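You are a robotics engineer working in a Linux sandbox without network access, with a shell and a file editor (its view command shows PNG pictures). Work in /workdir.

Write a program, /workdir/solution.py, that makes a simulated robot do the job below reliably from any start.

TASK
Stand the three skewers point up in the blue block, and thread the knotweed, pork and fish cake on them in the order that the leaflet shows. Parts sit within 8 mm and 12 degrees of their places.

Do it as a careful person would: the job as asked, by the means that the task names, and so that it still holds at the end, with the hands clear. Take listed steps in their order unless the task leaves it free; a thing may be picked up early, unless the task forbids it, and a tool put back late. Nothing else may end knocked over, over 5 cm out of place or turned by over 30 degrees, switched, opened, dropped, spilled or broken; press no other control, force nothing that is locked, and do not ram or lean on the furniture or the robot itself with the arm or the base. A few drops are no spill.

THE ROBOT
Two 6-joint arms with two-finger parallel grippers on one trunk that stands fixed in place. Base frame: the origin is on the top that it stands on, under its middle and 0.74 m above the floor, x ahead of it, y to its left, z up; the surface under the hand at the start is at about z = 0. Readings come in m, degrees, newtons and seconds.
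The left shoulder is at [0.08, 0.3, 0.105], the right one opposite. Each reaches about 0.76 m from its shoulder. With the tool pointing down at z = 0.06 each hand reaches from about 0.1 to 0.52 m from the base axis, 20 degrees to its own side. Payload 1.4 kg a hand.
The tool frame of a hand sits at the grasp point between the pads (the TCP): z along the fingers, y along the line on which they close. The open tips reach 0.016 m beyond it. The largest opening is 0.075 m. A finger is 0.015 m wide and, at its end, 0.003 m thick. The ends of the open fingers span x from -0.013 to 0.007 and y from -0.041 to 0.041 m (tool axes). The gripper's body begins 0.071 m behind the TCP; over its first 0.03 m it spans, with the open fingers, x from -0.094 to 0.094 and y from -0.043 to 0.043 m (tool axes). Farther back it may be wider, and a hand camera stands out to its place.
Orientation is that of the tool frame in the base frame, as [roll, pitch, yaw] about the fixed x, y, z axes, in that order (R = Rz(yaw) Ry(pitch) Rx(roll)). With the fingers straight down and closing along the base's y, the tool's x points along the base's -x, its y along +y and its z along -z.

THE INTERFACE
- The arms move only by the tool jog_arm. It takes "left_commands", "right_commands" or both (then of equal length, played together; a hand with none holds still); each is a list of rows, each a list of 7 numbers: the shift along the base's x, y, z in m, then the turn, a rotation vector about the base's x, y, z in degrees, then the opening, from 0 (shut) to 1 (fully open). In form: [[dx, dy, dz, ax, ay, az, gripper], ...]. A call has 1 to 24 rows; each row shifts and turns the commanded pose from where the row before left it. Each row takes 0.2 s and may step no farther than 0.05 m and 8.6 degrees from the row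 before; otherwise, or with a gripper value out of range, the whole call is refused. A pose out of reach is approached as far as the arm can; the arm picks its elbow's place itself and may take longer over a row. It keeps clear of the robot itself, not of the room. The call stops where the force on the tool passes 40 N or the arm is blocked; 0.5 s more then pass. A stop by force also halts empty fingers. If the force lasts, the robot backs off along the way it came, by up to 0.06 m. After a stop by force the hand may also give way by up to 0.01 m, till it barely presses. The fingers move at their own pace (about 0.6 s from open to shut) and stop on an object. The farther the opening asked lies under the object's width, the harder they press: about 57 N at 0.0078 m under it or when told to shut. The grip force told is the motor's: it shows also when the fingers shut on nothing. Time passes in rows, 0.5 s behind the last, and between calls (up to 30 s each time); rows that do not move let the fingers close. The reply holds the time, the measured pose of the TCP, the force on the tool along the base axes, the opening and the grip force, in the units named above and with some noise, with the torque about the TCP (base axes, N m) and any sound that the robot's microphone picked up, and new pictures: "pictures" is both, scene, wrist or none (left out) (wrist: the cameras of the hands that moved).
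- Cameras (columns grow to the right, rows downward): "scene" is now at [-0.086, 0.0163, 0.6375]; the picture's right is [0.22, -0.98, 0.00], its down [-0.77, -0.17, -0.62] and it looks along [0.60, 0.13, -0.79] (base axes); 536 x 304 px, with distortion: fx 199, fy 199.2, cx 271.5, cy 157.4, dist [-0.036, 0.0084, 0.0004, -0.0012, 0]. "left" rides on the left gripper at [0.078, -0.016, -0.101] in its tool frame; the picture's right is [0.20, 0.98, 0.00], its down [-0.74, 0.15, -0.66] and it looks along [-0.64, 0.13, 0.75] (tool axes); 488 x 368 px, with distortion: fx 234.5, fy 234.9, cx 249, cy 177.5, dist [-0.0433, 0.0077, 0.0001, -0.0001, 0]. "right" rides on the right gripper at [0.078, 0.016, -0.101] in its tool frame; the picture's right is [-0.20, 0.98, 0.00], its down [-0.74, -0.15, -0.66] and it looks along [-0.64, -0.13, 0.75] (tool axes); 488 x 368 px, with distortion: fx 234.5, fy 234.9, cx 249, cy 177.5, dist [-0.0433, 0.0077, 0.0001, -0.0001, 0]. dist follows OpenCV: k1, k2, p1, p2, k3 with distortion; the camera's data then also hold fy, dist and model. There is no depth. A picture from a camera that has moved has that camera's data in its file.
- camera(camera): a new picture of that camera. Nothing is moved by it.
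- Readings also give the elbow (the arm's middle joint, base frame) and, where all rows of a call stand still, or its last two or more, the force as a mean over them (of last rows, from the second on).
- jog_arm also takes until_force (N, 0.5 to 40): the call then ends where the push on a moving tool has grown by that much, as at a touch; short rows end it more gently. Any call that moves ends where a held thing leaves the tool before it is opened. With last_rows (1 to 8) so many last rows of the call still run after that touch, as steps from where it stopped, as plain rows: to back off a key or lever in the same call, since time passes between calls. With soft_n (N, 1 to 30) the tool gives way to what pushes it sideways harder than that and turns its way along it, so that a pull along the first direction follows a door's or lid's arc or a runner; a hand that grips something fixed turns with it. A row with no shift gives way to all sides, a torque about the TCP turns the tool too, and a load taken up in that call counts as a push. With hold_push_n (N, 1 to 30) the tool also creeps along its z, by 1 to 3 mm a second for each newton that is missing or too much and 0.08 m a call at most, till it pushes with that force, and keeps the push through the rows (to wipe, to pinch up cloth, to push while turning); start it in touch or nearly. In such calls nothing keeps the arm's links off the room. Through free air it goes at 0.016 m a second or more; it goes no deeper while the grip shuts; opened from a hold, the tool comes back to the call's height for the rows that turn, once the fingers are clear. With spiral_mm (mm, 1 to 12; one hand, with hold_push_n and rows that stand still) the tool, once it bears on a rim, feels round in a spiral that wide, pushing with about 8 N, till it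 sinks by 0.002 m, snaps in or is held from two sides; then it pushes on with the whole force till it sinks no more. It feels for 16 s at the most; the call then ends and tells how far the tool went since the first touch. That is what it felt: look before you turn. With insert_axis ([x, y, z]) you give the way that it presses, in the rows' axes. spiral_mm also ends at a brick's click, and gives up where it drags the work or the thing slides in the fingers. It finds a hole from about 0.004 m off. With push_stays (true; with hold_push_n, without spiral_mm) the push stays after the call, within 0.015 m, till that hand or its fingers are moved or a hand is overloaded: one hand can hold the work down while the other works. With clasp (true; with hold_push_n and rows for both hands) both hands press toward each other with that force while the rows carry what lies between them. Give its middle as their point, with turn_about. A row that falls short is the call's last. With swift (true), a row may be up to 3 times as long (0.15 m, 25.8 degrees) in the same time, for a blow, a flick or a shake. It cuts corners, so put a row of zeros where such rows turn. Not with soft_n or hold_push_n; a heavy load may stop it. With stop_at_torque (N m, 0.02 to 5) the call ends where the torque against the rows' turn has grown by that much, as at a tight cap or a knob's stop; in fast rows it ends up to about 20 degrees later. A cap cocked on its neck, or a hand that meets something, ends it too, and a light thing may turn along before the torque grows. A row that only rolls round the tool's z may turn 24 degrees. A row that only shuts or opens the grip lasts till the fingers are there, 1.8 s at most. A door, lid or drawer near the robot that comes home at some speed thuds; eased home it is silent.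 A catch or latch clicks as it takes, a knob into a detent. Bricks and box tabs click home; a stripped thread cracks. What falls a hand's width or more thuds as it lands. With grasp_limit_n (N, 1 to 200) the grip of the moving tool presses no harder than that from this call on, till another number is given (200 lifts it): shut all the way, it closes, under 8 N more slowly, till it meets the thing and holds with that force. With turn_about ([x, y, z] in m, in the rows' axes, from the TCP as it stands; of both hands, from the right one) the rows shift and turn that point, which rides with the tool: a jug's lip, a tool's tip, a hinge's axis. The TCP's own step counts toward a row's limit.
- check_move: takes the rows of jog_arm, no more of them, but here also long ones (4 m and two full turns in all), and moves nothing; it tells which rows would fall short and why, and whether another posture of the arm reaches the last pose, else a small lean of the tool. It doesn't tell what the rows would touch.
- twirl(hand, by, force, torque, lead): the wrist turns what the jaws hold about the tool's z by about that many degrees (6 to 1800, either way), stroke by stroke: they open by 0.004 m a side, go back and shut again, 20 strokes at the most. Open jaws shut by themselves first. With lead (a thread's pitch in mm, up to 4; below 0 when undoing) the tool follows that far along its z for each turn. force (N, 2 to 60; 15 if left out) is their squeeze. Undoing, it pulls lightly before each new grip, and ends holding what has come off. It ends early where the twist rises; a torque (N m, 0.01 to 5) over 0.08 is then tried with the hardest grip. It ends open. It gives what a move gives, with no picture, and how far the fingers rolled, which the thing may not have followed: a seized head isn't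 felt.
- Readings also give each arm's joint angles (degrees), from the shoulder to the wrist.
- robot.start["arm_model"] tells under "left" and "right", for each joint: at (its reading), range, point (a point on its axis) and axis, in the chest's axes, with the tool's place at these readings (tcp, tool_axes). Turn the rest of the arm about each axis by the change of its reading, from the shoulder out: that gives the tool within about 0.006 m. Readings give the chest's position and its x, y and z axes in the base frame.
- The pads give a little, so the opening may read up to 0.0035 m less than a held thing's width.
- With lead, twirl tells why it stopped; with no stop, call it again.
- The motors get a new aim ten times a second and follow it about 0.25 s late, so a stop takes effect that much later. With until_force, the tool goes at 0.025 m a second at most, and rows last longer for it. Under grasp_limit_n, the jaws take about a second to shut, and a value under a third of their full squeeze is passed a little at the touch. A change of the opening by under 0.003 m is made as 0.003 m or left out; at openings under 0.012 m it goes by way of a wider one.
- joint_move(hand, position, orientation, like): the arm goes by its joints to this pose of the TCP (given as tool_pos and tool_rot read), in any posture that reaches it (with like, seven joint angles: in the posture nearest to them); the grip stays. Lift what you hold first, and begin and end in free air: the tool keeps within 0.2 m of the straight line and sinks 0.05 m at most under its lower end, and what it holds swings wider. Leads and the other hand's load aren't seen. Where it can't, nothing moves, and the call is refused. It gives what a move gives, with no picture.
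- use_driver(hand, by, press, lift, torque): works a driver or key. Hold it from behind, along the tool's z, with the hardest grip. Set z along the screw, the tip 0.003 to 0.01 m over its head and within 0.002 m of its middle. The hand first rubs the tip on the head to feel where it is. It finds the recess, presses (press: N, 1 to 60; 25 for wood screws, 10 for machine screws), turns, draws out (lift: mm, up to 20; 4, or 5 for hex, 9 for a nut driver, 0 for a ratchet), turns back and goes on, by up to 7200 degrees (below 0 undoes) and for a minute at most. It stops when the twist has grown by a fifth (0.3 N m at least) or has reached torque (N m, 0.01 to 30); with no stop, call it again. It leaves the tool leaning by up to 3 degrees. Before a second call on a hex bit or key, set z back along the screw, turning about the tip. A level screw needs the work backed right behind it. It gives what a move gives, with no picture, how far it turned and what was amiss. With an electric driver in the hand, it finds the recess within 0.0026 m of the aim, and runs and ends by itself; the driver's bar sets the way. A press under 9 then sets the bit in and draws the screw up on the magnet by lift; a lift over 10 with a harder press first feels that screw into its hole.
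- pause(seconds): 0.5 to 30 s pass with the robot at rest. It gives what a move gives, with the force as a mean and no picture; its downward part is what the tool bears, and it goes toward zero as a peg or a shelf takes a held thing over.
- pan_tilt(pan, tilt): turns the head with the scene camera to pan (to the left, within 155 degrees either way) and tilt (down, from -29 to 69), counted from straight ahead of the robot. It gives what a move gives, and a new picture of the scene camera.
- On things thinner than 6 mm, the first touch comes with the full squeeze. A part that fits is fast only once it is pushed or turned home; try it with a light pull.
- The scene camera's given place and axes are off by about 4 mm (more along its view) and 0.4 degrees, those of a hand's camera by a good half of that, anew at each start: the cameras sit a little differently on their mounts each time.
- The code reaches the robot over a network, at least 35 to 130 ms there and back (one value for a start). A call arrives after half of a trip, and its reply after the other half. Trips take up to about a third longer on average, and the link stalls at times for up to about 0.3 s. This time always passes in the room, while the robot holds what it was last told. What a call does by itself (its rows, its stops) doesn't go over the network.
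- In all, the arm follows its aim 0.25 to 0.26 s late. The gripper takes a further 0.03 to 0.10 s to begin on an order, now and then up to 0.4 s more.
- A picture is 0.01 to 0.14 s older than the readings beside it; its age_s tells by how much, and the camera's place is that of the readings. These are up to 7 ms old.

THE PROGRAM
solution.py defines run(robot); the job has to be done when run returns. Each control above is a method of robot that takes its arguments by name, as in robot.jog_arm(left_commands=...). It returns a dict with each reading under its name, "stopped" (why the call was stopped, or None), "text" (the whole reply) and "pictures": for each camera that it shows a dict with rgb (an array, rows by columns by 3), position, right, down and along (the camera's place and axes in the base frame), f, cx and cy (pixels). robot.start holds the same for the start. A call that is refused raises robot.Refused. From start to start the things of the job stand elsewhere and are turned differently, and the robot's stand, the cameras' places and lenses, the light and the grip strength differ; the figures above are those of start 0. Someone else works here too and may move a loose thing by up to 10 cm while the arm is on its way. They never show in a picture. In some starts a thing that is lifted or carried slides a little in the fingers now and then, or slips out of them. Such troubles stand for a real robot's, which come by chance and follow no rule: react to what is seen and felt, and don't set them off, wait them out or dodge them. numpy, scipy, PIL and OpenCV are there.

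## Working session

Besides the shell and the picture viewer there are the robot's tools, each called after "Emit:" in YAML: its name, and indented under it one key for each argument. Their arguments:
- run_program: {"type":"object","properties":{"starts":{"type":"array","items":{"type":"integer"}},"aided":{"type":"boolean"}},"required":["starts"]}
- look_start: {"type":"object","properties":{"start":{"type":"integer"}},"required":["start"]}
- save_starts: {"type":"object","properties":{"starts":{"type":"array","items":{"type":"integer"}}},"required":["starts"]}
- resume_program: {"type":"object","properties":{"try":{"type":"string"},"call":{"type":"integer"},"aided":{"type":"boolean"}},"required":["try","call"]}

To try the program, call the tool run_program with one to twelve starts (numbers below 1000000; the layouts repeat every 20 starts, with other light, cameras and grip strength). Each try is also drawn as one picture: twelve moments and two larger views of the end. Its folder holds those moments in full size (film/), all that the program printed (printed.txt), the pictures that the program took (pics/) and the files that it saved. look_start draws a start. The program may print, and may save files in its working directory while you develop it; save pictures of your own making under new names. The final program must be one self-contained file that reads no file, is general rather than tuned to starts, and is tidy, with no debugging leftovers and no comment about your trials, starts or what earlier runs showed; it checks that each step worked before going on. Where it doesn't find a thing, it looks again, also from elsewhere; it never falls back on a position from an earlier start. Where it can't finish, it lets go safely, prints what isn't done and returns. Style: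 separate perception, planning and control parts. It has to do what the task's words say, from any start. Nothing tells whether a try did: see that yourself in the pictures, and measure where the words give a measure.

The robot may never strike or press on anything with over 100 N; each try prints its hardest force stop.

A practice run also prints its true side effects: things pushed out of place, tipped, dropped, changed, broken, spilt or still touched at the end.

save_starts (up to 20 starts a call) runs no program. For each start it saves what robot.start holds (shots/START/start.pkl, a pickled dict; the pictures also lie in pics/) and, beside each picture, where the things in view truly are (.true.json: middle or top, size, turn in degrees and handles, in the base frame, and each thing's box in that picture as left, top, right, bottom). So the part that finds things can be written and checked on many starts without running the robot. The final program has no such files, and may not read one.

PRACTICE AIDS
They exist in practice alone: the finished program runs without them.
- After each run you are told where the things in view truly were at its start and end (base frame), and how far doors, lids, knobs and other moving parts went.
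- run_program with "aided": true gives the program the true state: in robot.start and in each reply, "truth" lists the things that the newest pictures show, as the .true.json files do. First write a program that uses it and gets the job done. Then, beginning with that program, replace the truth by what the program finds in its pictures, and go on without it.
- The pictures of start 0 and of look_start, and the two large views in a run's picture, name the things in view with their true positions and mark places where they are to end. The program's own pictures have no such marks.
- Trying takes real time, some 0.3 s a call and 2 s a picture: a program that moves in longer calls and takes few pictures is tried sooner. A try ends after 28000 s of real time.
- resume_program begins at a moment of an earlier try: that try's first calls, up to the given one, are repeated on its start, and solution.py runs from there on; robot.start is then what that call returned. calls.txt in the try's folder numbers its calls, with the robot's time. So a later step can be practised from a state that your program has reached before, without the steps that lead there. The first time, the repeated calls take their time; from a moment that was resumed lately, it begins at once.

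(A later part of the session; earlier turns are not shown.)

```bash
cd /workdir; cat dev/src/00_head* dev/src/40_hand*
```

```text
"""Stand three skewers in the blue block and thread the food on them as the leaflet shows.

The file has four parts: the arms' geometry, perception, planning and control. Lengths are
in metres, angles in radians unless a name says otherwise, and poses are 4 x 4 matrices in
the base frame. A twist is a turn about a pose's own origin followed by a shift, base axes.
"""
import contextlib
import functools
import heapq
import itertools
from dataclasses import dataclass, field

import cv2
import numpy as np
from scipy.spatial.transform import Rotation

SIDES = ("left", "right")
OUTWARD = {"left": 1.0, "right": -1.0}
UP = np.array([0.0, 0.0, 1.0])
DEG = np.pi / 180

# The things of the job
BOX_SIZE = {"block": (0.2, 0.072, 0.04), "holder": (0.16, 0.05, 0.026)}
SLOT_PITCH = {"block": 0.062, "holder": 0.05}
SLOT_FLOOR = {"block": 0.009, "holder": 0.006}
SKEWER_LENGTH, SKEWER_RADIUS = 0.15, 0.002
PADDLE = (0.01, 0.004, 0.028)
RING_SIZE = {"knotweed": (0.009, 0.024), "pork": (0.0135, 0.022), "fish cake": (0.0115, 0.022)}
HOLE_RADIUS = 0.0042
TRAY_SIZE = (0.2, 0.17, 0.018)
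FLOOR = 0.001

# The leaflet, from the middle of its foot: three blue drawings, and the finished stacks
CARD_SIZE, CARD_LEAN = (0.42, 0.31), 30 * DEG
DRAWN_BLOCK = np.array([(0, 0), (0.081, -0.011), (0.091, -0.001), (0.091, 0.015), (0.011, 0.026),
                        (0, 0.016)])
BLUE_PATCHES = (DRAWN_BLOCK + (-0.1975, 0.189), DRAWN_BLOCK + (0.0045, 0.049),
                np.array([(0.105, 0.0535), (0.197, 0.0535), (0.197, 0.0865), (0.105, 0.0865)]))
DRAWN_STACKS = np.array([(0.0248, 0.0696, 0), (0.05, 0.0666, 0), (0.0748, 0.0634, 0)])
DRAWN_RING_STEP = np.array([0, 0.0097, 0])
DRAWN_HUES = {"knotweed": 39, "pork": -32, "fish cake": 12}
SKEWERS, LAYERS = 3, 4

# The hand, in tool axes: rows of (z, x of the far edge, thickness) outline a finger
FULL_OPENING = 0.075
FINGER = np.array([(0.016, -0.007, 0.003), (0.0, -0.022, 0.006), (-0.02, -0.04, 0.012),
                   (-0.038, -0.06, 0.019), (-0.05, -0.095, 0.024), (-0.075, -0.095, 0.025)])
FINGER_FRONT = 0.006
PAD = np.array([-0.003, 0, 0.008])


class Setback(Exception):
    """A step did not work out."""


# =========================================================================================
# Geometry
# =========================================================================================

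def unit(v):
    v = np.asarray(v, float)
    return v / np.maximum(np.linalg.norm(v, axis=-1, keepdims=True), 1e-12)


def length(v):
    return np.linalg.norm(v, axis=-1)


def ramp(x, low, high):
    return np.clip((x - low) / (high - low), 0, 1)


def wrap(angle, period=2 * np.pi):
    return (angle + period / 2) % period - period / 2


def turn(vector):
    """Rotation matrices of rotation vectors."""
    vector = np.asarray(vector, float)
    return Rotation.from_rotvec(vector.reshape(-1, 3)).as_matrix().reshape(*vector.shape, 3)


def frame(rotation=np.eye(3), origin=(0, 0, 0)):
    rotation, origin = np.asarray(rotation, float), np.asarray(origin, float)
    pose = np.zeros(np.broadcast_shapes(rotation.shape[:-2], origin.shape[:-1]) + (4, 4))
    pose[..., :3, :3], pose[..., :3, 3], pose[..., 3, 3] = rotation, origin, 1
    return pose


def inverse(pose):
    back = np.swapaxes(pose[..., :3, :3], -1, -2)
    return frame(back, -(back @ pose[..., :3, 3:])[..., 0])


def apply(pose, points):
    """Points (n, 3) or one point, carried by one pose or by many."""
    points = np.asarray(points, float)
    if points.ndim == 1:
        return pose[..., :3, :3] @ points + pose[..., :3, 3]
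    return points @ np.swapaxes(pose[..., :3, :3], -1, -2) + pose[..., None, :3, 3]


def nudged(pose, twist):
    twist = np.asarray(twist, float)
    return frame(turn(twist[..., :3]) @ pose[..., :3, :3], pose[..., :3, 3] + twist[..., 3:])


def shifted(pose, shift):
    return frame(pose[..., :3, :3], pose[..., :3, 3] + shift)


def twist_between(start, end):
    spin = Rotation.from_matrix(end[:3, :3] @ start[:3, :3].T).as_rotvec()
    return np.r_[spin, end[:3, 3] - start[:3, 3]]


def twists_along(poses):
    return np.array([twist_between(a, b) for a, b in zip(poses, poses[1:])])


def straight(start, end, step=0.005):
    """Poses along the straight way between two poses, with both ends."""
    twist = twist_between(start, end)
    count = int(max(length(twist[3:]), 0.15 * length(twist[:3])) / step) + 2
    return nudged(start, np.linspace(0, 1, count)[:, None] * twist)


def on_table(x, y, yaw):
    return frame(turn(np.multiply.outer(yaw, UP)), np.stack(np.broadcast_arrays(x, y, 0.0), -1))


def place_of(pose):
    """The x, y and yaw of a pose on the table."""
    return np.r_[pose[:2, 3], heading(pose[:3, 0])]


def heading(vector):
    return np.arctan2(vector[..., 1], vector[..., 0])


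def along(axis, origin):
    """A pose whose z is the given axis."""
    z = unit(axis)
    x = unit(np.cross(np.eye(3)[np.argmin(np.abs(z))], z))
    return frame(np.c_[x, np.cross(z, x), z], origin)


def tool_pose(origin, azimuth, tilt, roll=0.0):
    """Fingers tilted from straight down toward an azimuth, the camera under them."""
    return frame(turn(np.multiply.outer(azimuth, UP)) @ turn(np.multiply.outer(tilt, [0, -1, 0]))
                 @ np.diag([-1.0, 1, -1]) @ turn(np.multiply.outer(roll, UP)), origin)


def grid(*axes):
    """All combinations of the values, as one flat array for each axis."""
    return [a.ravel() for a in np.meshgrid(*axes, indexing="ij")]


class Chain:
    """The nominal kinematics of one arm, for one posture or many at a time."""

    JOINTS = [0, 1, 3, 4, 5, 6]
    MASSES = np.array([1.4, 1.0, 0.45, 0.4, 0.7])

    def __init__(self, model, chest):
        self.limits = np.radians(model["range"])[self.JOINTS]
        self.zero = np.radians(model["at"])[self.JOINTS]
        self.points = np.array(model["point"])[self.JOINTS] + chest
        self.axes = unit(np.array(model["axis"])[self.JOINTS])
        rotation = Rotation.from_matrix(np.transpose(model["tool_axes"])).as_matrix()
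        self.tool = frame(rotation, np.add(model["tcp"], chest))
        square = np.r_[self.zero[:4], np.pi / 2, self.zero[5]]
        self.tool, self.points, self.axes = self.forward(square)
        self.zero = square
        reach = (self.points[4] - self.points[5]) @ self.axes[5]
        self.wrist = self.points[5] + reach * self.axes[5]

    def forward(self, q):
        """The tool's pose, and a point on each joint's axis with that axis."""
        turns = turn((np.asarray(q) - self.zero)[..., None] * self.axes)
        link, points, axes = frame(origin=np.zeros(turns.shape[:-3] + (3,))), [], []
        for i, (point, axis) in enumerate(zip(self.points, self.axes)):
            points.append(apply(link, point))
            axes.append(link[..., :3, :3] @ axis)
            link = link @ frame(turns[..., i, :, :], point - turns[..., i, :, :] @ point)
        return link @ self.tool, np.stack(points, -2), np.stack(axes, -2)

    def backward(self, pose):
        """The elbow-up joint angles for a pose; NaN where it is out of reach."""
        motion = pose @ inverse(self.tool)
        wrist = apply(motion, self.wrist) - self.points[0]
        swing = wrap(heading(wrist) - heading(self.wrist - self.points[0]))
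        back = turn(np.multiply.outer(-swing, UP))
        pitch_axis, yaw_axis = self.axes[1], self.axes[4]
        basis = np.c_[pitch_axis, yaw_axis, np.cross(pitch_axis, yaw_axis)]
        m = basis.T @ back @ motion[..., :3, :3] @ basis
        pitch = np.arctan2(-m[..., 1, 2], m[..., 2, 2])
        yaw = np.arcsin(np.clip(m[..., 0, 2], -1, 1))
        roll = np.arctan2(-m[..., 0, 1], m[..., 0, 0]) * np.sign(basis[:, 2] @ self.axes[5])

        def planar(v):
            return v @ np.cross(pitch_axis, UP) - 1j * (v @ UP)

        upper, fore = planar(np.diff(self.points[1:4], axis=0))
        goal = (planar((back @ wrist[..., None])[..., 0] + self.points[0] - self.points[1])
                - planar(self.wrist - self.points[3]) * np.exp(1j * pitch))
        cosine = (abs(goal) ** 2 - abs(upper) ** 2 - abs(fore) ** 2) / (2 * abs(upper * fore))
        bend = np.arccos(np.clip(cosine, -1, 1)) - np.angle(fore / upper)
        lift = np.angle(goal / (upper + fore * np.exp(1j * bend)))
        q = self.zero + np.stack([swing * self.axes[0, 2], lift, bend,
                                  wrap(pitch - lift - bend), yaw, roll], -1)
        usable = (abs(cosine) < 0.98) & (length(wrist[..., :2]) > 0.07)
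        return np.where(usable[..., None], q, np.nan)

    def weight_torques(self, q):
        tool, points, axes = self.forward(q)
        centres = np.stack([points[..., 1:3, :].mean(-2), points[..., 2:4, :].mean(-2),
                            points[..., 3, :], points[..., 4, :],
                            apply(tool, [-0.044, 0, -0.09])], -2)
        borne = self.MASSES * (np.arange(1, 6) >= np.arange(6)[:, None])
        moments = borne @ centres - borne.sum(1)[:, None] * points
        return (axes * np.cross(moments, -9.81 * UP)).sum(-1)


class ArmModel:
    """Where an arm truly is for given readings.

    The errors are those of the base's pose, of each joint's zero, of its sag under the
    arm's weight and of its play, and that of the camera's mount.
    """

    BASE, ZERO, SAG, PLAY, MOUNT = (slice(6 * i, 6 * i + 6) for i in range(5))
    USUAL = np.r_[np.zeros(12), np.radians([0, 0.04, 0.04, 0.5, 1.2, 0]),
                  np.radians([-0.09, 0, 0, 0, 0, 0]), np.zeros(6)]
    SPREAD = np.r_[np.radians([1, 1, 0.3]), [0.015] * 3, np.radians([1, 1.2, 1.5, 3, 2, 2]),
                   np.radians([0.001, 0.05, 0.07, 0.4, 1.2, 0.01]),
                   np.radians([0.04, 0.02, 0.02, 0.02, 0.03, 0.05]),
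                   np.radians([0.25] * 3), [0.002] * 3]

    def __init__(self, chain):
        self.chain = chain
        self.errors = self.USUAL.copy()

    def base(self):
        foot = frame(origin=self.chain.points[0])
        return nudged(foot, self.errors[self.BASE]) @ inverse(foot)

    def bend(self, q, play):
        e = self.errors
        return e[self.ZERO] + e[self.SAG] * self.chain.weight_torques(q) + e[self.PLAY] * play

    def forward(self, q, play=0.0):
        """The true pose of the tool, and true points and directions of the joints' axes."""
        tool, points, axes = self.chain.forward(q + self.bend(q, play))
        base = self.base()
        return base @ tool, apply(base, points), axes @ base[:3, :3].T

    def backward(self, pose, play=0.0):
        """The joint readings at which the tool truly is at a pose."""
        q = self.chain.backward(inverse(self.base()) @ pose)
        return q - self.bend(np.nan_to_num(q - self.errors[self.ZERO]), play)

    def room(self, q):
        """How far a posture is from the nearest joint limit."""
        low, high = self.chain.limits.T
        return np.nan_to_num(np.minimum(q - low, high - q).min(-1), nan=-np.pi)

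    def lens(self, given):
        """The camera's true pose in the tool frame."""
        return nudged(given, self.errors[self.MOUNT])

    def camera(self, q, play, given):
        """The camera's true pose, and the twist that each error gives it."""
        tool, points, axes = self.forward(q, play)
        pose = tool @ self.lens(given)
        eye = pose[:3, 3]
        joints = np.r_[axes.T, np.cross(axes, eye - points).T]
        base = np.eye(6)
        base[3:, :3] = np.cross(np.eye(3), eye - points[0]).T
        return pose, np.hstack([base, joints, joints * self.chain.weight_torques(q),
                                joints * play, np.kron(np.eye(2), tool[:3, :3])])
# =========================================================================================
# Control
# =========================================================================================

# The jaws close more slowly for a light grip. On the soft pork they also stop at a width.
FULL_FORCE = 200
GRIP_FORCES = {"skewer": FULL_FORCE, "knotweed": 7, "fish cake": 4, "pork": 1}
PORK_WIDTHS = (0.024, 0.024, 0.022, 0.02)
LEAST_GRIP = 0.3

# From this depth on, a skewer that is let go drops home by itself
CAUGHT = 0.006


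class Link:
    """The robot's calls, and the latest of each reading."""

    def __init__(self, robot):
        self.robot, self.readings = robot, dict(robot.start)

    def call(self, name, **arguments):
        try:
            reply = getattr(self.robot, name)(**arguments)
        except self.robot.Refused as refusal:
            raise Setback(f"the robot refused a call: {refusal}") from refusal
        self.readings.update(reply)
        return reply


class Hand:
    """Moves one arm. Poses given to it are true ones, as far as its model knows them."""

    def __init__(self, link, side):
        self.link, self.side = link, side
        chain = Chain(link.readings["arm_model"][side], link.readings["chest position"])
        self.model = ArmModel(chain)
        self.sight = Picture(side, link.readings["pictures"][side])
        self.sight.hide_behind(carried(self.reading, hand_spheres(side, FULL_OPENING)))
        self.lens = inverse(self.reading) @ self.sight.given
        self.jaws, self.play, self.resting = FULL_OPENING, np.zeros(6), False
        self.margin, self.shunned = WIDE_MARGIN, []

    def read(self, name):
        return self.link.readings[f"{self.side}_{name}"]

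    @property
    def reading(self):
        rotation = Rotation.from_euler("xyz", self.read("tool_rot"), degrees=True)
        return frame(rotation.as_matrix(), self.read("tool_pos"))

    @property
    def q(self):
        """The joint angles, from the tool's pose where that agrees: it is read more finely."""
        coarse = np.radians(self.read("joint angles"))[Chain.JOINTS]
        fine = self.model.chain.backward(self.reading)
        return fine if abs(fine - coarse).max() < 3 * DEG else coarse

    @property
    def pose(self):
        return self.model.forward(self.q, self.play)[0]

    @property
    def opening(self):
        return self.read("opening")

    def send(self, twists, passed=(), **options):
        """Plays rows of twists; gives why the arm stopped early, or None."""
        start, stopped, short = self.q, None, False
        rows = [[*map(float, twist[3:]), *map(float, np.degrees(twist[:3])),
                 float(np.clip(self.jaws / FULL_OPENING, 0, 1))] for twist in twists]
        while rows and not stopped and not short:
            reply = self.link.call("jog_arm", **{f"{self.side}_commands": rows[:24]}, **options)
            stopped, short, rows = reply["stopped"], "out of reach" in reply["text"], rows[24:]
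        end = self.q
        self.play = np.clip(self.play + (end - start) / (0.1 * DEG), -1, 1)
        for posture in passed:
            self.play = np.where(abs(end - posture) > 0.6 * DEG, np.sign(end - posture), self.play)
        return stopped

    def paced(self, postures, pace):
        """The way on through postures in steps of about pace metres, easing off toward the end."""
        postures = np.vstack([self.q, postures])
        dense = np.vstack([np.linspace(a, b, int(abs(b - a).max() / (2 * DEG)) + 2)
                           for a, b in zip(postures, postures[1:])])
        twists = twists_along(self.model.chain.forward(dense)[0])
        sizes = np.maximum(length(twists[:, 3:]), 0.22 * length(twists[:, :3]))
        effort = np.r_[0, np.cumsum(sizes)]
        steps = np.r_[np.ones(int(effort[-1] / pace)), 0.7, 0.3]
        marks = np.r_[0, np.cumsum(steps)] / steps.sum() * effort[-1]
        return np.stack([np.interp(marks, effort, angles) for angles in dense.T], -1)

    def follow(self, postures, pace, **options):
        """Moves on through postures. A light grip may stop that although the load is there."""
        self.resting = False
        for _ in range(6):
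            passed = self.paced(postures, pace)
            twists = twists_along(self.model.chain.forward(passed)[0])
            stopped = self.send(twists, passed, **options)
            if not (stopped and "left the tool" in stopped and self.presses(LEAST_GRIP)):
                break
            postures = passed[1 + span(passed[:-1], self.q).argmin():]
        return stopped

    def slide(self, goal, pace=0.01, **options):
        """Moves straight to a pose; gives why the arm stopped early, or None."""
        postures = self.model.backward(straight(self.pose, goal, 0.01)[1:], self.play)
        if not np.isfinite(postures).all():
            raise Setback("a pose is out of the arm's reach")
        return self.follow(postures, pace, **options)

    def settle(self, goal, point=(0, 0, 0), within=0.0007, tries=4):
        """Corrects the arm until a point, in tool axes, is where the goal pose has it."""
        for _ in range(tries):
            if length(apply(goal, point) - apply(self.pose, point)) < within:
                break
            self.slide(goal)

    @contextlib.contextmanager
    def returning_to(self, pose):
        """However the work in a tight place ends, the hand goes straight back out of it."""
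        try:
            yield
        finally:
            self.slide(pose, 0.007)
            self.settle(pose, within=0.005, tries=2)

    def set_jaws(self, opening, force=FULL_FORCE, rows=2):
        self.jaws = opening
        self.send(np.zeros((rows, 6)), grasp_limit_n=force)

    def presses(self, least):
        """Whether the jaws press with some force; a low reading is taken again."""
        for _ in range(2):
            if self.read("grasp_force") <= least:
                self.link.call("pause", seconds=0.5)
        return self.read("grasp_force") > least

    def grip(self, kind):
        if kind != "pork":
            self.set_jaws(0, GRIP_FORCES[kind])
            return
        opening = self.jaws
        for width in PORK_WIDTHS:
            self.set_jaws(width, GRIP_FORCES[kind], 6)
            if self.presses(2 * LEAST_GRIP):
                return
            self.set_jaws(opening)

    def has_hold(self, kind):
        if kind == "skewer":
            return 0.001 < self.opening < 2 * SKEWER_RADIUS + 0.003
        width = 2 * RING_SIZE[kind][0]
        return width / 2 < self.opening < width + 0.002 and self.presses(LEAST_GRIP)

    def feel_for_hole(self):
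        self.send(np.zeros((4, 6)), hold_push_n=4, spiral_mm=3, insert_axis=[0, 0, -1])
```

```bash
cd /workdir; cat dev/src/50_job*
```

```text
class Job:
    """The steps of the job. Each checks its result and raises Setback if that is wrong."""

    ATTEMPTS = 8

    def __init__(self, robot):
        self.link = Link(robot)
        self.hands = {side: Hand(self.link, side) for side in SIDES}
        self.world = World(self.hands)
        self.scene, self.trays_checked, self.lost_at = None, False, np.zeros(3)

    # Travelling

    def travel(self, hand, pose):
        """Takes an arm to a pose by a free route, and checks that it has got there."""
        goal = hand.model.backward(pose)
        try:
            for _ in range(2):
                route = transit_space(self.world, hand).route(hand.q, goal, hand.margin)
                stopped = hand.follow(route, 0.025)
                if stopped:
                    raise Setback(f"the {hand.side} arm has stopped: {stopped}")
                if span(hand.q, goal) < 0.015:
                    return
            raise Setback(f"the {hand.side} arm does not get to its goal")
        except Setback:
            hand.shunned.append(np.nan_to_num(goal))
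            raise

    def take_post(self, hand, plan, *arguments):
        """Travels to the pose that a plan gives, and plans anew if the arm cannot get there."""
        for _ in range(2):
            with contextlib.suppress(Setback):
                return self.travel(hand, plan(self.world, hand, *arguments))
            self.check_grip(hand)
        return self.travel(hand, plan(self.world, hand, *arguments))

    def rest(self, *hands):
        for hand in sorted(hands, key=lambda hand: -hand.pose[2, 3]):
            if not hand.resting:
                self.take_post(hand, plan_rest)
                hand.resting = True

    def advance(self, hand, poses):
        """Travels to the first of some poses, with the other arm clear of all of them."""
        other = self.world.other(hand)
        if is_in_the_way(other, hand, poses):
            self.rest(other)
        self.travel(hand, poses[0])

    # Looking

    def shoot(self, hand):
        reply = self.link.call("camera", camera=hand.side)
        return self.world.picture(hand.side, reply["pictures"][hand.side])

    def look(self, hand, touching=False):
        """A picture that has been taken into the survey. An arm that touches is bent by that."""
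        picture = self.shoot(hand)
        picture.jitter = JITTER * (8 if touching else 1)
        astray = self.world.track(picture)
        self.world.survey.settle()
        if astray:
            raise Setback(f"the {astray[0]} is not where it was")
        return picture

    def aim(self, hand, plan, *arguments):
        """Takes an empty hand's camera to a viewpoint, the fingers wide out of its sight."""
        if hand.jaws < FULL_OPENING:
            hand.set_jaws(FULL_OPENING)
        self.take_post(hand, plan, *arguments)

    def view(self, points, distance, direction, earlier=(), side=None):
        """A picture of some points, from another place than the earlier ones."""
        eye = points.mean(0) - distance * unit(direction)
        hand = self.hands[side or ("left" if eye[1] > 0 else "right")]
        self.rest(self.world.other(hand))
        self.aim(hand, plan_view, points, distance, direction, [picture.eye for picture in earlier])
        return self.look(hand)

    def view_from_both_sides(self, points, across):
        """Two pictures that look down at a slant, with and against a level direction."""
        first = self.view(points, 0.24, across - 0.7 * UP)
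        return [first, self.view(points, 0.24, -across - 0.7 * UP, [first])]

    def sweep(self):
        """Pictures of the whole table, twice over, beginning where a thing was last lost."""
        spots = np.stack(grid([0.15, 0.33], np.linspace(-0.5, 0.5, 7), [0]), -1)
        spots = spots[np.argsort(length(spots - self.lost_at))]
        for direction, spot in itertools.product(((0.25, 0, -1), (-0.3, 0.5, -1)), spots):
            with contextlib.suppress(Setback):
                yield self.view(spot + disc(0.09), 0.27, direction)

    # Taking stock

    def overview(self):
        """Finds the large things with the head's camera; tells whether a box had moved."""
        world = self.world
        for pan, tilt in ((0, 55), (20, 50), (-20, 60)):
            reply = self.link.call("pan_tilt", pan=pan, tilt=tilt)
            self.scene = world.picture("scene", reply["pictures"]["scene"])
            with contextlib.suppress(Setback):
                world.find_card(self.scene)
                moved = [world.find_box(self.scene, kind) for kind in BOXES]
                world.track(self.scene)
                return any(moved)
        raise Setback("the leaflet, the block and the holder are not all in sight")

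    def calibrate(self, hand, count):
        """Looks at block and holder from postures that differ much, to learn the arm's errors."""
        self.rest(self.world.other(hand))
        used, misfits = [], 0
        while len(used) < count:
            self.aim(hand, plan_novel_view, used)
            if self.world.track(self.shoot(hand)):
                hand.shunned.append(hand.q)
                misfits += 1
            else:
                used.append(hand.q)
            if misfits > 1:
                raise Setback("the block or the holder is not where it was")
            if len(used) > 1:
                hand.margin = MARGIN

    def read_order(self):
        world, pictures = self.world, []
        for side in SIDES[::-1] * 2:
            facing = -(world.card @ CARD_FACE)[:3, 2]
            pictures.append(self.view(drawn_rings(world.card), 0.25, facing, pictures, side))
            order = world.read_card(pictures[-1])
            if order:
                runs_left = world.carrier("block")[1, 0] > 0
                world.stacks = [Stack(wanted) for wanted in (order[::-1] if runs_left else order)]
                return
        raise Setback("the leaflet could not be read")

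    def scan_trays(self):
        """Finds the trays, and the rings in and around them."""
        world = self.world
        for kind in HEAP_KINDS:
            known = [place_of(world.trays[kind])] if kind in world.trays else []
            middle = world.trays[kind][:3, 3] if known else find_heap(self.scene, kind)
            pictures = []
            for shift in (0.02, -0.02):
                pictures.append(self.view(middle + disc(0.07) + (shift, 0, 0), 0.27, (0.25, 0, -1)))
                world.note_rings(pictures[-1])
                near = [ring.local[:3, 3] for ring in world.loose(*RING_SIZE)
                        if length(ring.local[:3, 3] - middle) < 0.13]
                middle = np.mean(near, 0) if len(near) > 2 else middle
            world.trays[kind] = find_tray(pictures, known + [(*middle[:2], np.pi / 2)])
        self.trays_checked = True

    def take_stock(self):
        """After a setback: draws the arms back and finds again what may have moved."""
        self.trays_checked = False
        for hand in self.hands.values():
            self.check_grip(hand)
        self.rest(*self.hands.values())
        if self.overview():
            for hand in self.hands.values():
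                if not self.world.held(hand):
                    self.calibrate(hand, 1)

    # Taking and carrying

    def holding(self):
        return next((hand for hand in self.hands.values() if self.world.held(hand)), None)

    def strike_off(self, thing):
        """Takes a thing out of the books until it is seen again."""
        self.lost_at = self.world.pose(thing)[:3, 3]
        self.world.things.remove(thing)

    def check_grip(self, hand):
        thing = self.world.held(hand)
        if thing and not hand.has_hold(thing.kind):
            self.strike_off(thing)

    def insist_on_grip(self, hand):
        self.check_grip(hand)
        if not self.world.held(hand):
            raise Setback("the fingers have lost their load")

    def approach(self, pick):
        """Brings the open hand over a thing and looks at it."""
        goal = self.world.pose(pick.thing) @ pick.grasp
        pick.hand.set_jaws(pick.opening)
        self.advance(pick.hand, np.array([shifted(goal, UP * pick.lift), goal]))
        return self.look(pick.hand)

    @contextlib.contextmanager
    def grasping(self, pick, goal):
        """Goes down and grips a thing; lifts it afterward."""
        hand, thing = pick.hand, pick.thing
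        hand.settle(shifted(goal, UP * (pick.lift - 0.012)))
        with hand.returning_to(shifted(goal, UP * pick.lift)):
            hand.slide(goal, 0.008)
            hand.settle(goal, PAD, 0.001, 2)
            if length(apply(hand.pose, PAD) - apply(goal, PAD)) > 0.0045:
                raise Setback(f"the fingers do not get down to the {thing.kind}")
            hand.grip(thing.kind)
            if not hand.has_hold(thing.kind):
                hand.set_jaws(pick.opening)
                self.strike_off(thing)
                raise Setback(f"the fingers have missed the {thing.kind}")
            thing.seat = seated(thing.kind, inverse(hand.pose) @ self.world.pose(thing))
            thing.on, thing.local, thing.source = hand.side, thing.seat, hand.pose
            yield
        self.insist_on_grip(hand)

    def put_back(self, hand):
        """Sets a ring down in a tray, or a skewer where it was taken."""
        thing = self.world.held(hand)
        goal = thing.source if thing.kind == "skewer" else plan_set_down(self.world, hand)
        above = shifted(goal, UP * RING_LIFT)
        self.advance(hand, np.array([above, goal]))
        hand.settle(shifted(goal, 0.015 * UP))
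        with hand.returning_to(above):
            hand.slide(shifted(goal, 0.001 * UP), 0.005, until_force=8)
            hand.set_jaws(hand.opening + RING_RELEASE)
            self.strike_off(thing)

    def bring(self, hand, poses, points):
        """Carries a thing to the first of some poses, and posts the other hand to watch there."""
        self.advance(hand, poses)
        self.aim(self.world.other(hand), plan_watch, poses[1:], points)

    def look_at_work(self, hand, touching=False):
        """Sees with both cameras how a thing sits in the fingers; gives the pictures."""
        self.insist_on_grip(hand)
        thing = self.world.held(hand)
        pictures, seat = [self.look(hand, touching), self.look(self.world.other(hand))], thing.seat
        if self.world.note_held(pictures, hand) < POOR_MATCH:
            raise Setback(f"the {thing.kind} is not to be seen in the fingers")
        if length(twist_between(seat, thing.seat)[:3]) > 10 * DEG:
            raise Setback(f"the {thing.kind} has turned in the fingers")
        return pictures

    # The skewers

    def find_skewer(self):
        """Looks for a missing skewer in the slots, and then all over the table."""
        world = self.world
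        for box in filter(world.free_slots, BOXES):
            corners = np.stack(grid([-0.06, 0.06], [0], [0.04, 0.15]), -1)
            pose = world.carrier(box)
            pictures = self.view_from_both_sides(apply(pose, corners), pose[:3, 1])
            if any(world.note_planted(pictures, box, in_slot(box, slot)[0])
                   for slot in world.free_slots(box)):
                return
        for picture in self.sweep():
            skewer = world.lying_skewer(picture)
            if skewer:
                ends = apply(skewer.local, skewer.extent()[0])
                across = np.cross(skewer.local[:3, 2], UP)
                if world.note_lying([picture, *self.view_from_both_sides(ends, across)], skewer):
                    return
        raise Setback("a skewer is missing")

    def fetch_skewer(self):
        world = self.world
        pick = plan_skewer_pick(world)
        hand, skewer, picture = pick.hand, pick.thing, self.approach(pick)
        home = upright(skewer) if skewer.on == "holder" else None
        if home is not None and world.note_standing([picture], skewer) < GOOD_MATCH:
            self.strike_off(skewer)
            raise Setback("a skewer is not where it was")
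        with self.grasping(pick, world.pose(skewer) @ pick.grasp):
            if home is not None:
                self.draw_out(hand, home)
        return hand

    def draw_out(self, hand, home):
        """Rights a gripped skewer in its slot, and draws it out without the holder."""
        world, skewer = self.world, self.world.held(hand)
        righted = world.carrier("holder") @ home @ inverse(skewer.seat)
        hand.slide(shifted(righted, 0.003 * UP))
        before = world.holder_match(self.shoot(hand))
        hand.slide(shifted(righted, 0.026 * UP), 0.004)
        risen = world.holder_match(self.shoot(hand)) < 0.55 * before
        world.survey.loosen("holder", [0.002, 0.002, 1.5 * DEG])
        if risen:
            hand.slide(righted, 0.003)
            hand.set_jaws(SKEWER_OPENING)
            skewer.on, skewer.local = "holder", home
            raise Setback("the holder comes up with the skewer")

    def plant(self, hand, plan):
        """Stands the held skewer in a slot."""
        world, skewer = self.world, self.world.held(hand)
        full = BOX_SIZE[plan.box][2] - SLOT_FLOOR[plan.box]

        def mouth():
            return shifted(world.carrier(plan.box) @ plan.local, UP * full)

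        def tool_at(height, twist=0):
            return shifted(mouth(), UP * height) @ on_table(0, 0, twist) @ inverse(skewer.local)

        def foot():
            return apply(inverse(mouth()), world.pose(skewer)[:3, 3])

        def align(twist):
            world.note_twist(self.look_at_work(hand), skewer)
            for height in (0.008, 0.004, 0.004, 0.004, 0.004):
                hand.settle(tool_at(height, twist), skewer.local[:3, 3], 0.0004)
                self.look_at_work(hand)
                if length(foot()[:2]) < 0.0007 and foot()[2] < 0.006:
                    break

        def depth_reached():
            world.survey.loosen(plan.box, [0.0005, 0.0005, 0.3 * DEG])
            self.look_at_work(hand, touching=True)
            return -foot()[2]

        def sink():
            depth = -foot()[2]
            for stage in (0.008, 0.017, full + 0.001):
                if depth < stage - 0.003:
                    hand.slide(shifted(hand.pose, UP * (depth - stage)), 0.003)
                    depth = depth_reached()
                if depth < stage - 0.006:
                    break
            if depth < CAUGHT and length(foot()[:2]) < 0.0018:
                hand.feel_for_hole()
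                depth = depth_reached()
            return depth

        self.bring(hand, np.array([tool_at(height) for height in (0.025, 0.01, -full)]),
                   apply(mouth(), np.outer([0.002, 0.015, 0.03, 0.06], UP)))
        for twist in (0, 0, 4, -4, 7, -7):
            align(twist * DEG)
            with hand.returning_to(tool_at(0.012)):
                if sink() >= CAUGHT:
                    hand.set_jaws(SKEWER_OPENING)
                    self.strike_off(skewer)
                    break
        else:
            raise Setback("the skewer does not go into its slot")
        hand.slide(shifted(hand.pose, UP * (plan.local[2, 3] + OVER_POINT - hand.pose[2, 3])))
        pictures = [self.look(eye) for eye in self.hands.values()]
        if not world.note_planted(pictures, plan.box, plan.local):
            raise Setback("the skewer does not stand in its slot")

    def stand_skewer(self):
        world = self.world
        if world.lacks_skewer() and not self.holding():
            self.find_skewer()
        if world.free_slots("block"):
            hand = self.holding() or self.fetch_skewer()
            plan = self.plan_or_put_back(hand, plan_planting, BOXES)
            self.plant(hand, plan)
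            if plan.box != "block":
                raise Setback("the skewer needs another grip")

    def plan_or_put_back(self, hand, plan, *arguments):
        try:
            return plan(self.world, hand, *arguments)
        except Setback:
            self.put_back(hand)
            raise

    # The rings

    def find_ring(self, kind):
        """Makes sure that a loose ring of a kind is known, if need be by a search."""
        if not self.trays_checked:
            self.scan_trays()
        pictures = self.sweep()
        while not self.world.supply(kind):
            picture = next(pictures, None)
            if picture is None:
                raise Setback(f"a piece of {kind} is missing")
            self.world.note_rings(picture)

    def fetch_ring(self, stack, kind):
        world = self.world
        self.find_ring(kind)
        for _ in range(4):
            pick = plan_ring_pick(world, stack, kind)
            ring, planned = pick.thing, pick.thing.local
            world.note_rings(self.approach(pick))
            if ring not in world.loose(kind):
                break
            goal = adjust_ring_pick(world, pick, planned)
            if goal is not None:
                with self.grasping(pick, goal):
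                    return pick.hand
        raise Setback(f"the {kind} is not as it was")

    def holds_next_ring(self, stack):
        """Takes a close look whether a ring that was let go or lost is on its stack."""
        points = apply(self.world.pose(stack.skewer), disc(0.015) + UP * (stack.top() + 0.011))
        pictures = self.view_from_both_sides(points, self.world.carrier("block")[:3, 1])
        stack.unsure = False
        return self.world.note_threaded(pictures, stack, 0.4)

    def thread_ring(self, stack):
        world, kind = self.world, stack.wanted[len(stack.rings)]
        if stack.unsure and not self.holding() and self.holds_next_ring(stack):
            return
        hand = self.holding() or self.fetch_ring(stack, kind)
        ring, radius = world.held(hand), RING_SIZE[kind][0]
        way = self.plan_or_put_back(hand, plan_held_threading, stack)

        def tool_at(local, above=0.0):
            held = frame(ring.seat[:3, :3], ring.local[:3, 3])
            return shifted(world.pose(stack.skewer) @ local @ inverse(held), UP * above)

        def middle():
            return apply(inverse(world.pose(stack.skewer)), world.pose(ring)[:3, 3])

        points = np.vstack([way.over[:3, 3] + disc(radius)[::2] - 0.008 * UP,
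                            np.outer(SKEWER_LENGTH - np.array([0, 0.005, 0.015, 0.025]), UP)])
        stack.unsure = True
        self.bring(hand, np.array([tool_at(way.over, 0.012), tool_at(way.over), tool_at(way.down)]),
                   apply(world.pose(stack.skewer), points))
        hand.slide(tool_at(way.over))
        for allowed in (0.0013, 0.0013, 0.0015, 0.0018, 0.0022, 0.0025):
            if world.note_standing(self.look_at_work(hand), stack.skewer) < POOR_MATCH:
                raise Setback("the skewer is not to be seen")
            if length(middle()[:2]) < allowed:
                break
            hand.settle(tool_at(way.over), ring.local[:3, 3])
        else:
            raise Setback(f"the {kind} does not come to rest over the point")
        with hand.returning_to(tool_at(way.over, 0.012)):
            hand.slide(tool_at(way.down), 0.004)
            self.look_at_work(hand)
            if length(middle()[:2]) > 0.007 or middle()[2] > SKEWER_LENGTH - 0.005:
                raise Setback(f"the {kind} has missed the point")
            hand.set_jaws(2 * radius + RING_RELEASE)
            self.strike_off(ring)
        pictures = [self.look(eye) for eye in self.hands.values()]
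        if not world.note_threaded(pictures, stack, 0.4) and not self.holds_next_ring(stack):
            raise Setback(f"the {kind} is not on its stack")

    # The whole job

    def attempt(self, step, *arguments):
        """Tries a step until it works, each time with other postures than those that failed."""
        for hand in self.hands.values():
            hand.shunned.clear()
        for attempt in range(self.ATTEMPTS):
            try:
                if attempt:
                    self.take_stock()
                return step(*arguments)
            except Setback as setback:
                print(f"Setback: {setback}.")
                for hand in self.hands.values():
                    hand.shunned += [] if hand.resting else [hand.q]
        raise Setback("a step has failed too often")

    def carry_out(self):
        world, hands = self.world, self.hands.values()
        self.overview()
        world.things = [Thing("skewer", "holder", in_slot("holder", i)[0]) for i in range(SKEWERS)]
        self.attempt(self.take_stock)
        for hand in hands:
            self.attempt(self.calibrate, hand, 6)
        self.attempt(self.read_order)
        self.attempt(self.scan_trays)
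        while world.free_slots("block"):
            self.attempt(self.stand_skewer)
        for _, stack in itertools.product(range(LAYERS), world.stacks):
            self.attempt(self.thread_ring, stack)
        self.attempt(self.rest, *hands)

    def give_up(self):
        """Sets down what is held, draws back and tells what is left to do."""
        world, hand = self.world, self.holding()
        with contextlib.suppress(Setback):
            if hand and world.held(hand).kind == "skewer":
                self.plant(hand, plan_planting(world, hand, ["holder"]))
        with contextlib.suppress(Setback):
            if self.holding():
                self.put_back(hand)
        with contextlib.suppress(Setback):
            if world.things:
                self.rest(*self.hands.values())
        missing = [kind for stack in world.stacks for kind in stack.wanted[len(stack.rings):]]
        print(f"Not done: {len(world.free_slots('block'))} skewers are not in the block;",
              "not threaded:", ", ".join(missing) if world.stacks else "all")


def run(robot):
    job = Job(robot)
    try:
        job.carry_out()
        print("Done.")
    except Setback as setback:
        print(f"Giving up: {setback}.")
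        job.give_up()
```

```bash
cd /workdir; cat dev/src/20_world*; cat dev/x15.py
```

```text
HEAP_KINDS = ("knotweed", "pork")
GOOD_MATCH, POOR_MATCH = 0.48, 0.3


@dataclass(eq=False)
class Thing:
    """A skewer or a ring, with its pose on what carries it: the table, a box or a hand.

    In a hand, seat is its pose as the fingers took it, and source the tool's pose then.
    """
    kind: str
    on: str
    local: np.ndarray
    match: float = 1.0
    seat: np.ndarray = None
    source: np.ndarray = None

    def extent(self):
        """The two ends of its axis in its own frame, and a radius that holds it."""
        if self.kind == "skewer":
            return np.outer([0, SKEWER_LENGTH + 0.003], UP), 0.0035
        radius, height = RING_SIZE[self.kind]
        return np.outer([-height / 2, height / 2], UP), radius


@dataclass(eq=False)
class Stack:
    """A slot of the block: what the leaflet wants on it, and what is there.

    It is unsure while one more ring may have got on to it unseen.
    """
    wanted: list
    skewer: Thing = None
    rings: list = field(default_factory=list)
    unsure: bool = False

    def top(self):
        """How far up the skewer, from its foot, the next ring will rest."""
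        return (BOX_SIZE["block"][2] - SLOT_FLOOR["block"]
                + sum(RING_SIZE[ring.kind][1] for ring in self.rings))


def in_slot(box, index):
    """The two poses on a box that a skewer can have in a slot."""
    quarter = np.pi / 2 * (box == "holder")
    spots = on_table((index - 1) * SLOT_PITCH[box], 0, quarter + np.array([0, np.pi]))
    return shifted(spots, UP * SLOT_FLOOR[box])


def slot_of(skewer):
    return round(skewer.local[0, 3] / SLOT_PITCH[skewer.on]) + 1


def upright(skewer):
    """The pose on its box of a standing skewer, without its lean."""
    poses = in_slot(skewer.on, slot_of(skewer))
    return poses[(poses[:, :3, 0] @ skewer.local[:3, 0]).argmax()]


def seated(kind, local):
    """A thing's pose in the tool frame once the pads have squared it up between them."""
    axis, across = unit(local[:3, 2] * [1, 0, 1]), np.array([0.0, 1, 0])
    if kind != "skewer":
        return frame(np.c_[np.cross(across, axis), across, axis], local[:3, 3] * [1, 0, 1])
    pad = frame(origin=apply(local, UP * apply(inverse(local), PAD)))
    twist = np.r_[np.cross(local[:3, 2], axis), -pad[1, 3] * across]
    return nudged(pad, twist) @ inverse(pad) @ local


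class World:
    """What is known of the table, kept up to date from pictures."""

    def __init__(self, hands):
        self.hands = hands
        self.survey = Survey({side: hand.model for side, hand in hands.items()})
        self.card, self.trays, self.things, self.stacks = None, {}, [], []

    # The books

    def other(self, hand):
        return self.hands[SIDES[1 - SIDES.index(hand.side)]]

    def carrier(self, name):
        if name in SIDES:
            return self.hands[name].pose
        return self.survey.pose(name) if name in BOXES else np.eye(4)

    def pose(self, thing):
        return self.carrier(thing.on) @ thing.local

    def put(self, thing, on, pose):
        thing.on, thing.local = on, inverse(self.carrier(on)) @ pose

    def held(self, hand):
        return next((thing for thing in self.things if thing.on == hand.side), None)

    def loose(self, *kinds):
        return [t for t in self.things if t.kind in kinds and t.on in ("table", "holder")]

    def supply(self, kind):
        """The loose rings of a kind that are still needed, the surest first."""
        needed = sum(stack.wanted[len(stack.rings):].count(kind) for stack in self.stacks)
        return sorted(self.loose(kind), key=lambda ring: -ring.match)[:needed]

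    def free_slots(self, box):
        taken = [slot_of(t) for t in self.things if t.kind == "skewer" and t.on == box]
        return [slot for slot in range(SKEWERS) if slot not in taken]

    def lacks_skewer(self):
        return sum(thing.kind == "skewer" for thing in self.things) < SKEWERS

    def ground(self):
        """Points on which a loose ring could rest: the table and the tops of the boxes."""
        spots = table_spots(0.003, FLOOR)
        for kind, (x, y, z) in BOX_SIZE.items():
            local = apply(inverse(self.carrier(kind)), spots)
            outside = (abs(local[:, :2]) - [x / 2, y / 2]).max(1)
            spots[outside < 0, 2] = z
            spots = spots[(outside < -0.002) | (outside > 0.007)]
        for thing in self.things:
            if thing.on in BOXES:
                spots = spots[length(spots[:, :2] - self.pose(thing)[:2, 3]) > 0.013]
        return spots

    # What hides what

    def thing_spheres(self, without=()):
        """The leaflet, the boxes and the rings, as far as they hide what is behind them."""
        width, height = CARD_SIZE
        sheet = filled((-width / 2, -0.01, -0.03), (width / 2, height, 0), 0.016)
        found = [carried(self.card @ CARD_FACE, sheet)]
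        for kind, (x, y, z) in BOX_SIZE.items():
            box = filled((-x / 2, -y / 2, 0), (x / 2, y / 2, z), 0.012)
            found.append(carried(self.carrier(kind), box))
        for thing in self.things:
            if thing.kind != "skewer" and thing.on not in without:
                ends, radius = thing.extent()
                found.append(rod(*apply(self.pose(thing), ends / 4), radius, 2))
        return np.vstack(found)

    def placed_spheres(self):
        """All of each thing that is in a hand or on a box, so that it is not found once more."""
        found = [np.zeros((0, 4))]
        for thing in self.things:
            if thing.on != "table":
                ends, radius = thing.extent()
                count = int(length(ends[1] - ends[0]) / radius) + 2
                found.append(rod(*apply(self.pose(thing), 0.9 * ends), 1.1 * radius, count))
        return np.vstack(found)

    def robot_spheres(self, without=None):
        found = []
        for hand in self.hands.values():
            if hand is not without:
                tool, points, _ = hand.model.forward(hand.q, hand.play)
                found.append(carried(tool, hand_spheres(hand.side, round(hand.opening, 3))))
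                found.append(link_spheres(points))
        return np.vstack(found)

    def spheres(self, without=None):
        return np.vstack([self.robot_spheres(without), self.thing_spheres()])

    # The large things

    def picture(self, camera, data):
        hand = self.hands.get(camera)
        picture = Picture(camera, data, hand and (hand.q, hand.play, hand.reading))
        picture.pose = self.survey.predict(picture)[0]
        picture.hide_behind(self.robot_spheres())
        return picture

    def track(self, picture):
        """Takes a picture into the survey; gives the boxes that are not where they were."""
        astray = self.survey.add(picture, self.spheres)
        picture.hide_behind(self.spheres())
        return astray

    def find_box(self, picture, kind):
        """Looks all over the table for a box; tells whether it had moved."""
        place, match = find_on_table(picture, BOXES[kind], np.arange(0, np.pi, 10 * DEG))
        if match < 0.25:
            raise Setback(f"the {kind} is not in sight")
        known = place_of(self.carrier(kind))
        place[2] = known[2] + wrap(place[2] - known[2], np.pi)
        if length((place - known) * [1, 1, 0.1]) > 0.008:
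            self.survey.loosen(kind, 0.5 * Survey.UNKNOWN_PLACE, place)
            return True
        self.survey.loosen(kind, 0.2 * Survey.UNKNOWN_PLACE)
        return False

    def find_card(self, picture):
        place, match = find_on_table(picture, BLUE_PRINT, DEG * np.arange(-32, 33, 4))
        if match < 0.15:
            raise Setback("the leaflet is not in sight")
        if self.card is None or length(place[:2] - self.card[:2, 3]) > 0.015:
            self.card = on_table(*place)

    def read_card(self, picture):
        """Betters the leaflet's place from a near picture, and reads it."""
        picture.hide_behind(self.robot_spheres())
        place, match = refine_place([picture], BLUE_PRINT, place_of(self.card),
                                    [0.012, 0.012, 3 * DEG], (8, 6, 4, 3, 2, 1.5, 1.5))
        if match > 0.2:
            self.card = on_table(*place)
        return read_leaflet(picture, self.card)

    def holder_match(self, picture):
        """How well the holder fits a picture, standing about where it stood."""
        pose = self.carrier("holder")
        return max(match_of([picture], BOXES["holder"], pose),
                   fit([picture], BOXES["holder"], pose, pose, [0, 0, DEG, 0.0015, 0.0015, 0])[1])

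    # The small things

    def note_rings(self, picture):
        """Brings the loose rings up to date with a picture."""
        picture.hide_behind(np.vstack([self.spheres(), self.placed_spheres()]))
        unseen = self.loose(*RING_SIZE)
        for pose, match, kind in find_rings(picture, self.ground()):
            ring = next((r for r in unseen if length((r.local - pose)[:3, 3]) < 0.01), None)
            if match > GOOD_MATCH and ring is None:
                self.things.append(Thing(kind, "table", pose, match))
            elif match > GOOD_MATCH:
                unseen.remove(ring)
                alike = kind == ring.kind and is_standing(pose) == is_standing(ring.local)
                if alike or match > refine_ring(picture, ring.kind, ring.local)[1] + 0.08:
                    ring.kind, ring.local, ring.match = kind, pose, (match + ring.match) / 2
        for ring in unseen:
            in_view = SOLIDS[ring.kind].share_seen(picture, ring.local) > 0.9
            if in_view and picture.is_near(ring.local[:3, 3]):
                ring.match = min(ring.match, refine_ring(picture, ring.kind, ring.local)[1])
                if ring.match < POOR_MATCH:
                    self.things.remove(ring)

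    def lying_skewer(self, picture):
        """A skewer that lies about in a picture, or None."""
        picture.hide_behind(np.vstack([self.spheres(), self.placed_spheres()]))
        pose, match = find_lying_skewer(picture)
        return Thing("skewer", "table", pose) if match > 0.4 else None

    def note_lying(self, pictures, skewer):
        """Books a lying skewer, which may point either way, if the pictures show it."""
        middle = frame(origin=UP * SKEWER_LENGTH / 2)
        centre, solid = skewer.local @ middle, SOLIDS["skewer"]
        doubt = np.array([8 * DEG, 2 * DEG, 10 * DEG, 0.002, 0.008, 0.008])
        fits = []
        for spin in (0, np.pi):
            pose = centre @ frame(turn([0, spin, 0])) @ inverse(middle)
            pose = fit(pictures, solid, pose, centre, doubt, (6, 5, 4, 3, 3, 2, 2))[0]
            fits.append(fit(pictures, solid, pose, centre, 0.3 * doubt))
        skewer.local, match = max(fits, key=lambda entry: entry[1])
        if match > GOOD_MATCH:
            self.things.append(skewer)
        return match > GOOD_MATCH

    def note_standing(self, pictures, skewer):
        """Betters how a skewer leans in its slot; gives the match."""
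        lean = twist_between(upright(skewer), skewer.local)
        start = self.carrier(skewer.on) @ nudged(upright(skewer), 0.7 * lean)
        low = next((stack.top() for stack in self.stacks if stack.skewer is skewer), 0.03)
        pivot = frame(origin=apply(start, 0.015 * UP))
        pose, match = fit(pictures, Skewer(low + 0.002), start, pivot,
                          [1.3 * DEG, 1.3 * DEG, 0, 0.0004, 0.0004, 0.0007])
        if match > POOR_MATCH:
            self.put(skewer, skewer.on, pose)
        return match

    def note_planted(self, pictures, box, local):
        """Books a skewer in a slot if the pictures show it there."""
        skewer = Thing("skewer", box, local)
        if self.note_standing(pictures, skewer) < GOOD_MATCH:
            return False
        self.things.append(skewer)
        if box == "block":
            self.stacks[slot_of(skewer)].skewer = skewer
        return True

    def note_held(self, pictures, hand):
        """Betters how a thing sits in the fingers, where it may have slid; gives the match.

        The first picture is that of the hand's own camera.
        """
        thing, tool = self.held(hand), pictures[0].pose @ inverse(hand.model.lens(hand.lens))
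        if thing.kind == "skewer":
            solid, pivot = SOLIDS["skewer"], tool @ frame(origin=PAD)
        else:
            solid = Ring(thing.kind, hand.opening + 0.0007)
            pivot = tool @ frame(origin=thing.seat[:3, 3])
        doubt = np.array([0.7 * DEG, 2.2 * DEG, 0.7 * DEG, 0.0015, 0.0006, 0.0015])
        pose, match = fit(pictures, solid, tool @ thing.seat, pivot, doubt)
        if match < 0.7:
            wider = doubt * [2, 5, 2, 3, 1.5, 4]
            slid = fit(pictures, solid, pose, pivot, wider, (5, 4, 3, 3, 2, 2))[0]
            slid, better = fit(pictures, solid, slid, pivot, doubt)
            if better > max(match + 0.08, 0.4):
                pose, match, thing.seat = slid, better, seated(thing.kind, inverse(tool) @ slid)
        thing.match = match
        if match > POOR_MATCH:
            self.put(thing, hand.side, pose)
        return match

    def note_twist(self, pictures, skewer):
        """Betters how far a held skewer has rolled between the pads."""
        roll = on_table(0, 0, paddle_twist(pictures, self.pose(skewer)))
        skewer.seat, skewer.local = skewer.seat @ roll, skewer.local @ roll

    def note_threaded(self, pictures, stack, least):
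        """Books the next ring of a stack if the pictures show it there with some least match."""
        kind = stack.wanted[len(stack.rings)]
        pose = self.pose(stack.skewer) @ frame(origin=UP * (stack.top() + RING_SIZE[kind][1] / 2))
        pose, match = fit(pictures, SOLIDS[kind], pose, pose, [DEG, DEG, 0, 0.0015, 0.0015, 0.0007],
                          (2, 1.5, 1, 1))
        if match > least:
            stack.rings.append(Thing(kind, "block", inverse(self.carrier("block")) @ pose))
            self.things.append(stack.rings[-1])
            stack.unsure = False
        return match > least
"""pork: ladders until it is held, with a short carry, repeated until it dents"""
import wrap,sol,pickle,os
from sol import *
import wrap
from wrap import note
VARIANTS=['P','S','L']
CYCLES=45
def carry_out(self):
    world,hands=self.world,self.hands.values()
    rnd=np.random.default_rng(int(self.link.readings['left_tool_pos'][2]*1e4)+int(self.link.readings['right_tool_pos'][0]*1e5))
    index=int(rnd.integers(len(VARIANTS)))
    self.overview()
    world.things=[Thing("skewer","holder",in_slot("holder",i)[0]) for i in range(SKEWERS)]
    self.attempt(self.take_stock)
    hand=self.hands['right'];self.attempt(self.calibrate,self.hands['left'],2);self.attempt(self.calibrate,hand,5)
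    world.stacks=[Stack(['pork']*4) for _ in range(3)]
    self.attempt(self.scan_trays)
    self.rest(self.hands['left'])
    op=lambda:hand.opening*1000;force=lambda:hand.read('grasp_force')
    def go(w,lim=200):
        hand.jaws=w/1000;st=hand.send(np.zeros((1,6)),grasp_limit_n=lim)
        return '%.1f/%.1f%s'%(op(),force(),'!'*bool(st))
    def truth(p):
        return np.array(min((t['centre'] for t in self.link.readings['truth'] if t['name']=='pork roll'),key=lambda c:length(np.array(c)-p)))
    def close(v):
        log=[]
        if v=='P':
            for w in (26.0,25.2,24.4,23.6):
                if log: go(w+6.5)
                go(w+3.1);log.append(go(w))
                if force()>.55: return log,True
        if v=='S':
            go(29.2)
            for _ in range(9):
                r=go(op()-.95,1)
                if op()<27.3: log.append(r)
                if force()>.55 and op()<27.3: log.append('f'+go(op()));return log,True
                if op()<23.7: break
        if v=='L':
            for w in (26.2,25.4,24.6,24.0):
                go(w+6);log.append(go(w-.4,1))
                if force()>.55: return log,True
                if op()<23.7: break
        return log,False
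    for k,ring in enumerate(sorted(world.loose('pork'),key=lambda r:-r.local[1,3])):
        v=VARIANTS[(index+k)%len(VARIANTS)];out=[];zero=0
        try:
            poses=dict(ring_grasps(ring.local))[int(rnd.choice([20,30]))];g=ring_gaps(world,hand,ring,poses,.039)
            best=np.argsort(-(np.minimum(g,.006)-strain(hand,poses)))[0]
            pick=Pick(0,hand,ring,inverse(ring.local)@poses[best],.039,RING_LIFT);pl=ring.local
            world.note_rings(self.approach(pick));goal0=shifted(poses[best],(ring.local-pl)[:3,3])
            c=ring.local[:3,3];t0=truth(c)
            hand.slide(shifted(goal0,.03*UP));hand.slide(goal0,.008);hand.settle(goal0,PAD,.001,2)
            spin=lambda a:on_table(c[0],c[1],a*DEG)@on_table(-c[0],-c[1],0)@goal0
            for cyc in range(CYCLES):
                goal=shifted(spin(rnd.uniform(-14,14)),(truth(c)-t0)*[1,1,0])
                hand.slide(goal,.012)
                log,held=close(v);r=','.join(log)
                zero=0 if held else zero+1
                if held:
                    end=spin(rnd.uniform(-14,14));side=np.r_[rnd.uniform(-.02,.02,2),.04]
                    hand.follow(hand.model.backward(np.array([shifted(goal,.012*UP),shifted(goal,side),shifted(end,.014*UP)])),.015)
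                    z=truth(c)[2];r+='>%.1f/%.1f'%(op(),force())+('LOST' if z<.018 else '')
                    if z<.018:
                        go(39);hand.slide(shifted(end,.035*UP));t=truth(c)
                        if length(t-t0)>.012 or t[2]>.0125: out.append(r+'GONE');break
                        hand.slide(shifted(end,(t-t0)*[1,1,0]+.028*UP));hand.slide(shifted(end,(t-t0)*[1,1,0]),.008)
                    else: hand.slide(shifted(end,-.001*UP),.007)
                out.append(r if held else r+'NONE')
                go(35)
                if zero>1: break
            go(39);hand.slide(shifted(hand.pose,.045*UP))
        except Setback as e: note('G SET',e)
        note('G',k,'(%s)'%v,len(out),*out)
Job.carry_out=carry_out
run=wrap.run
```

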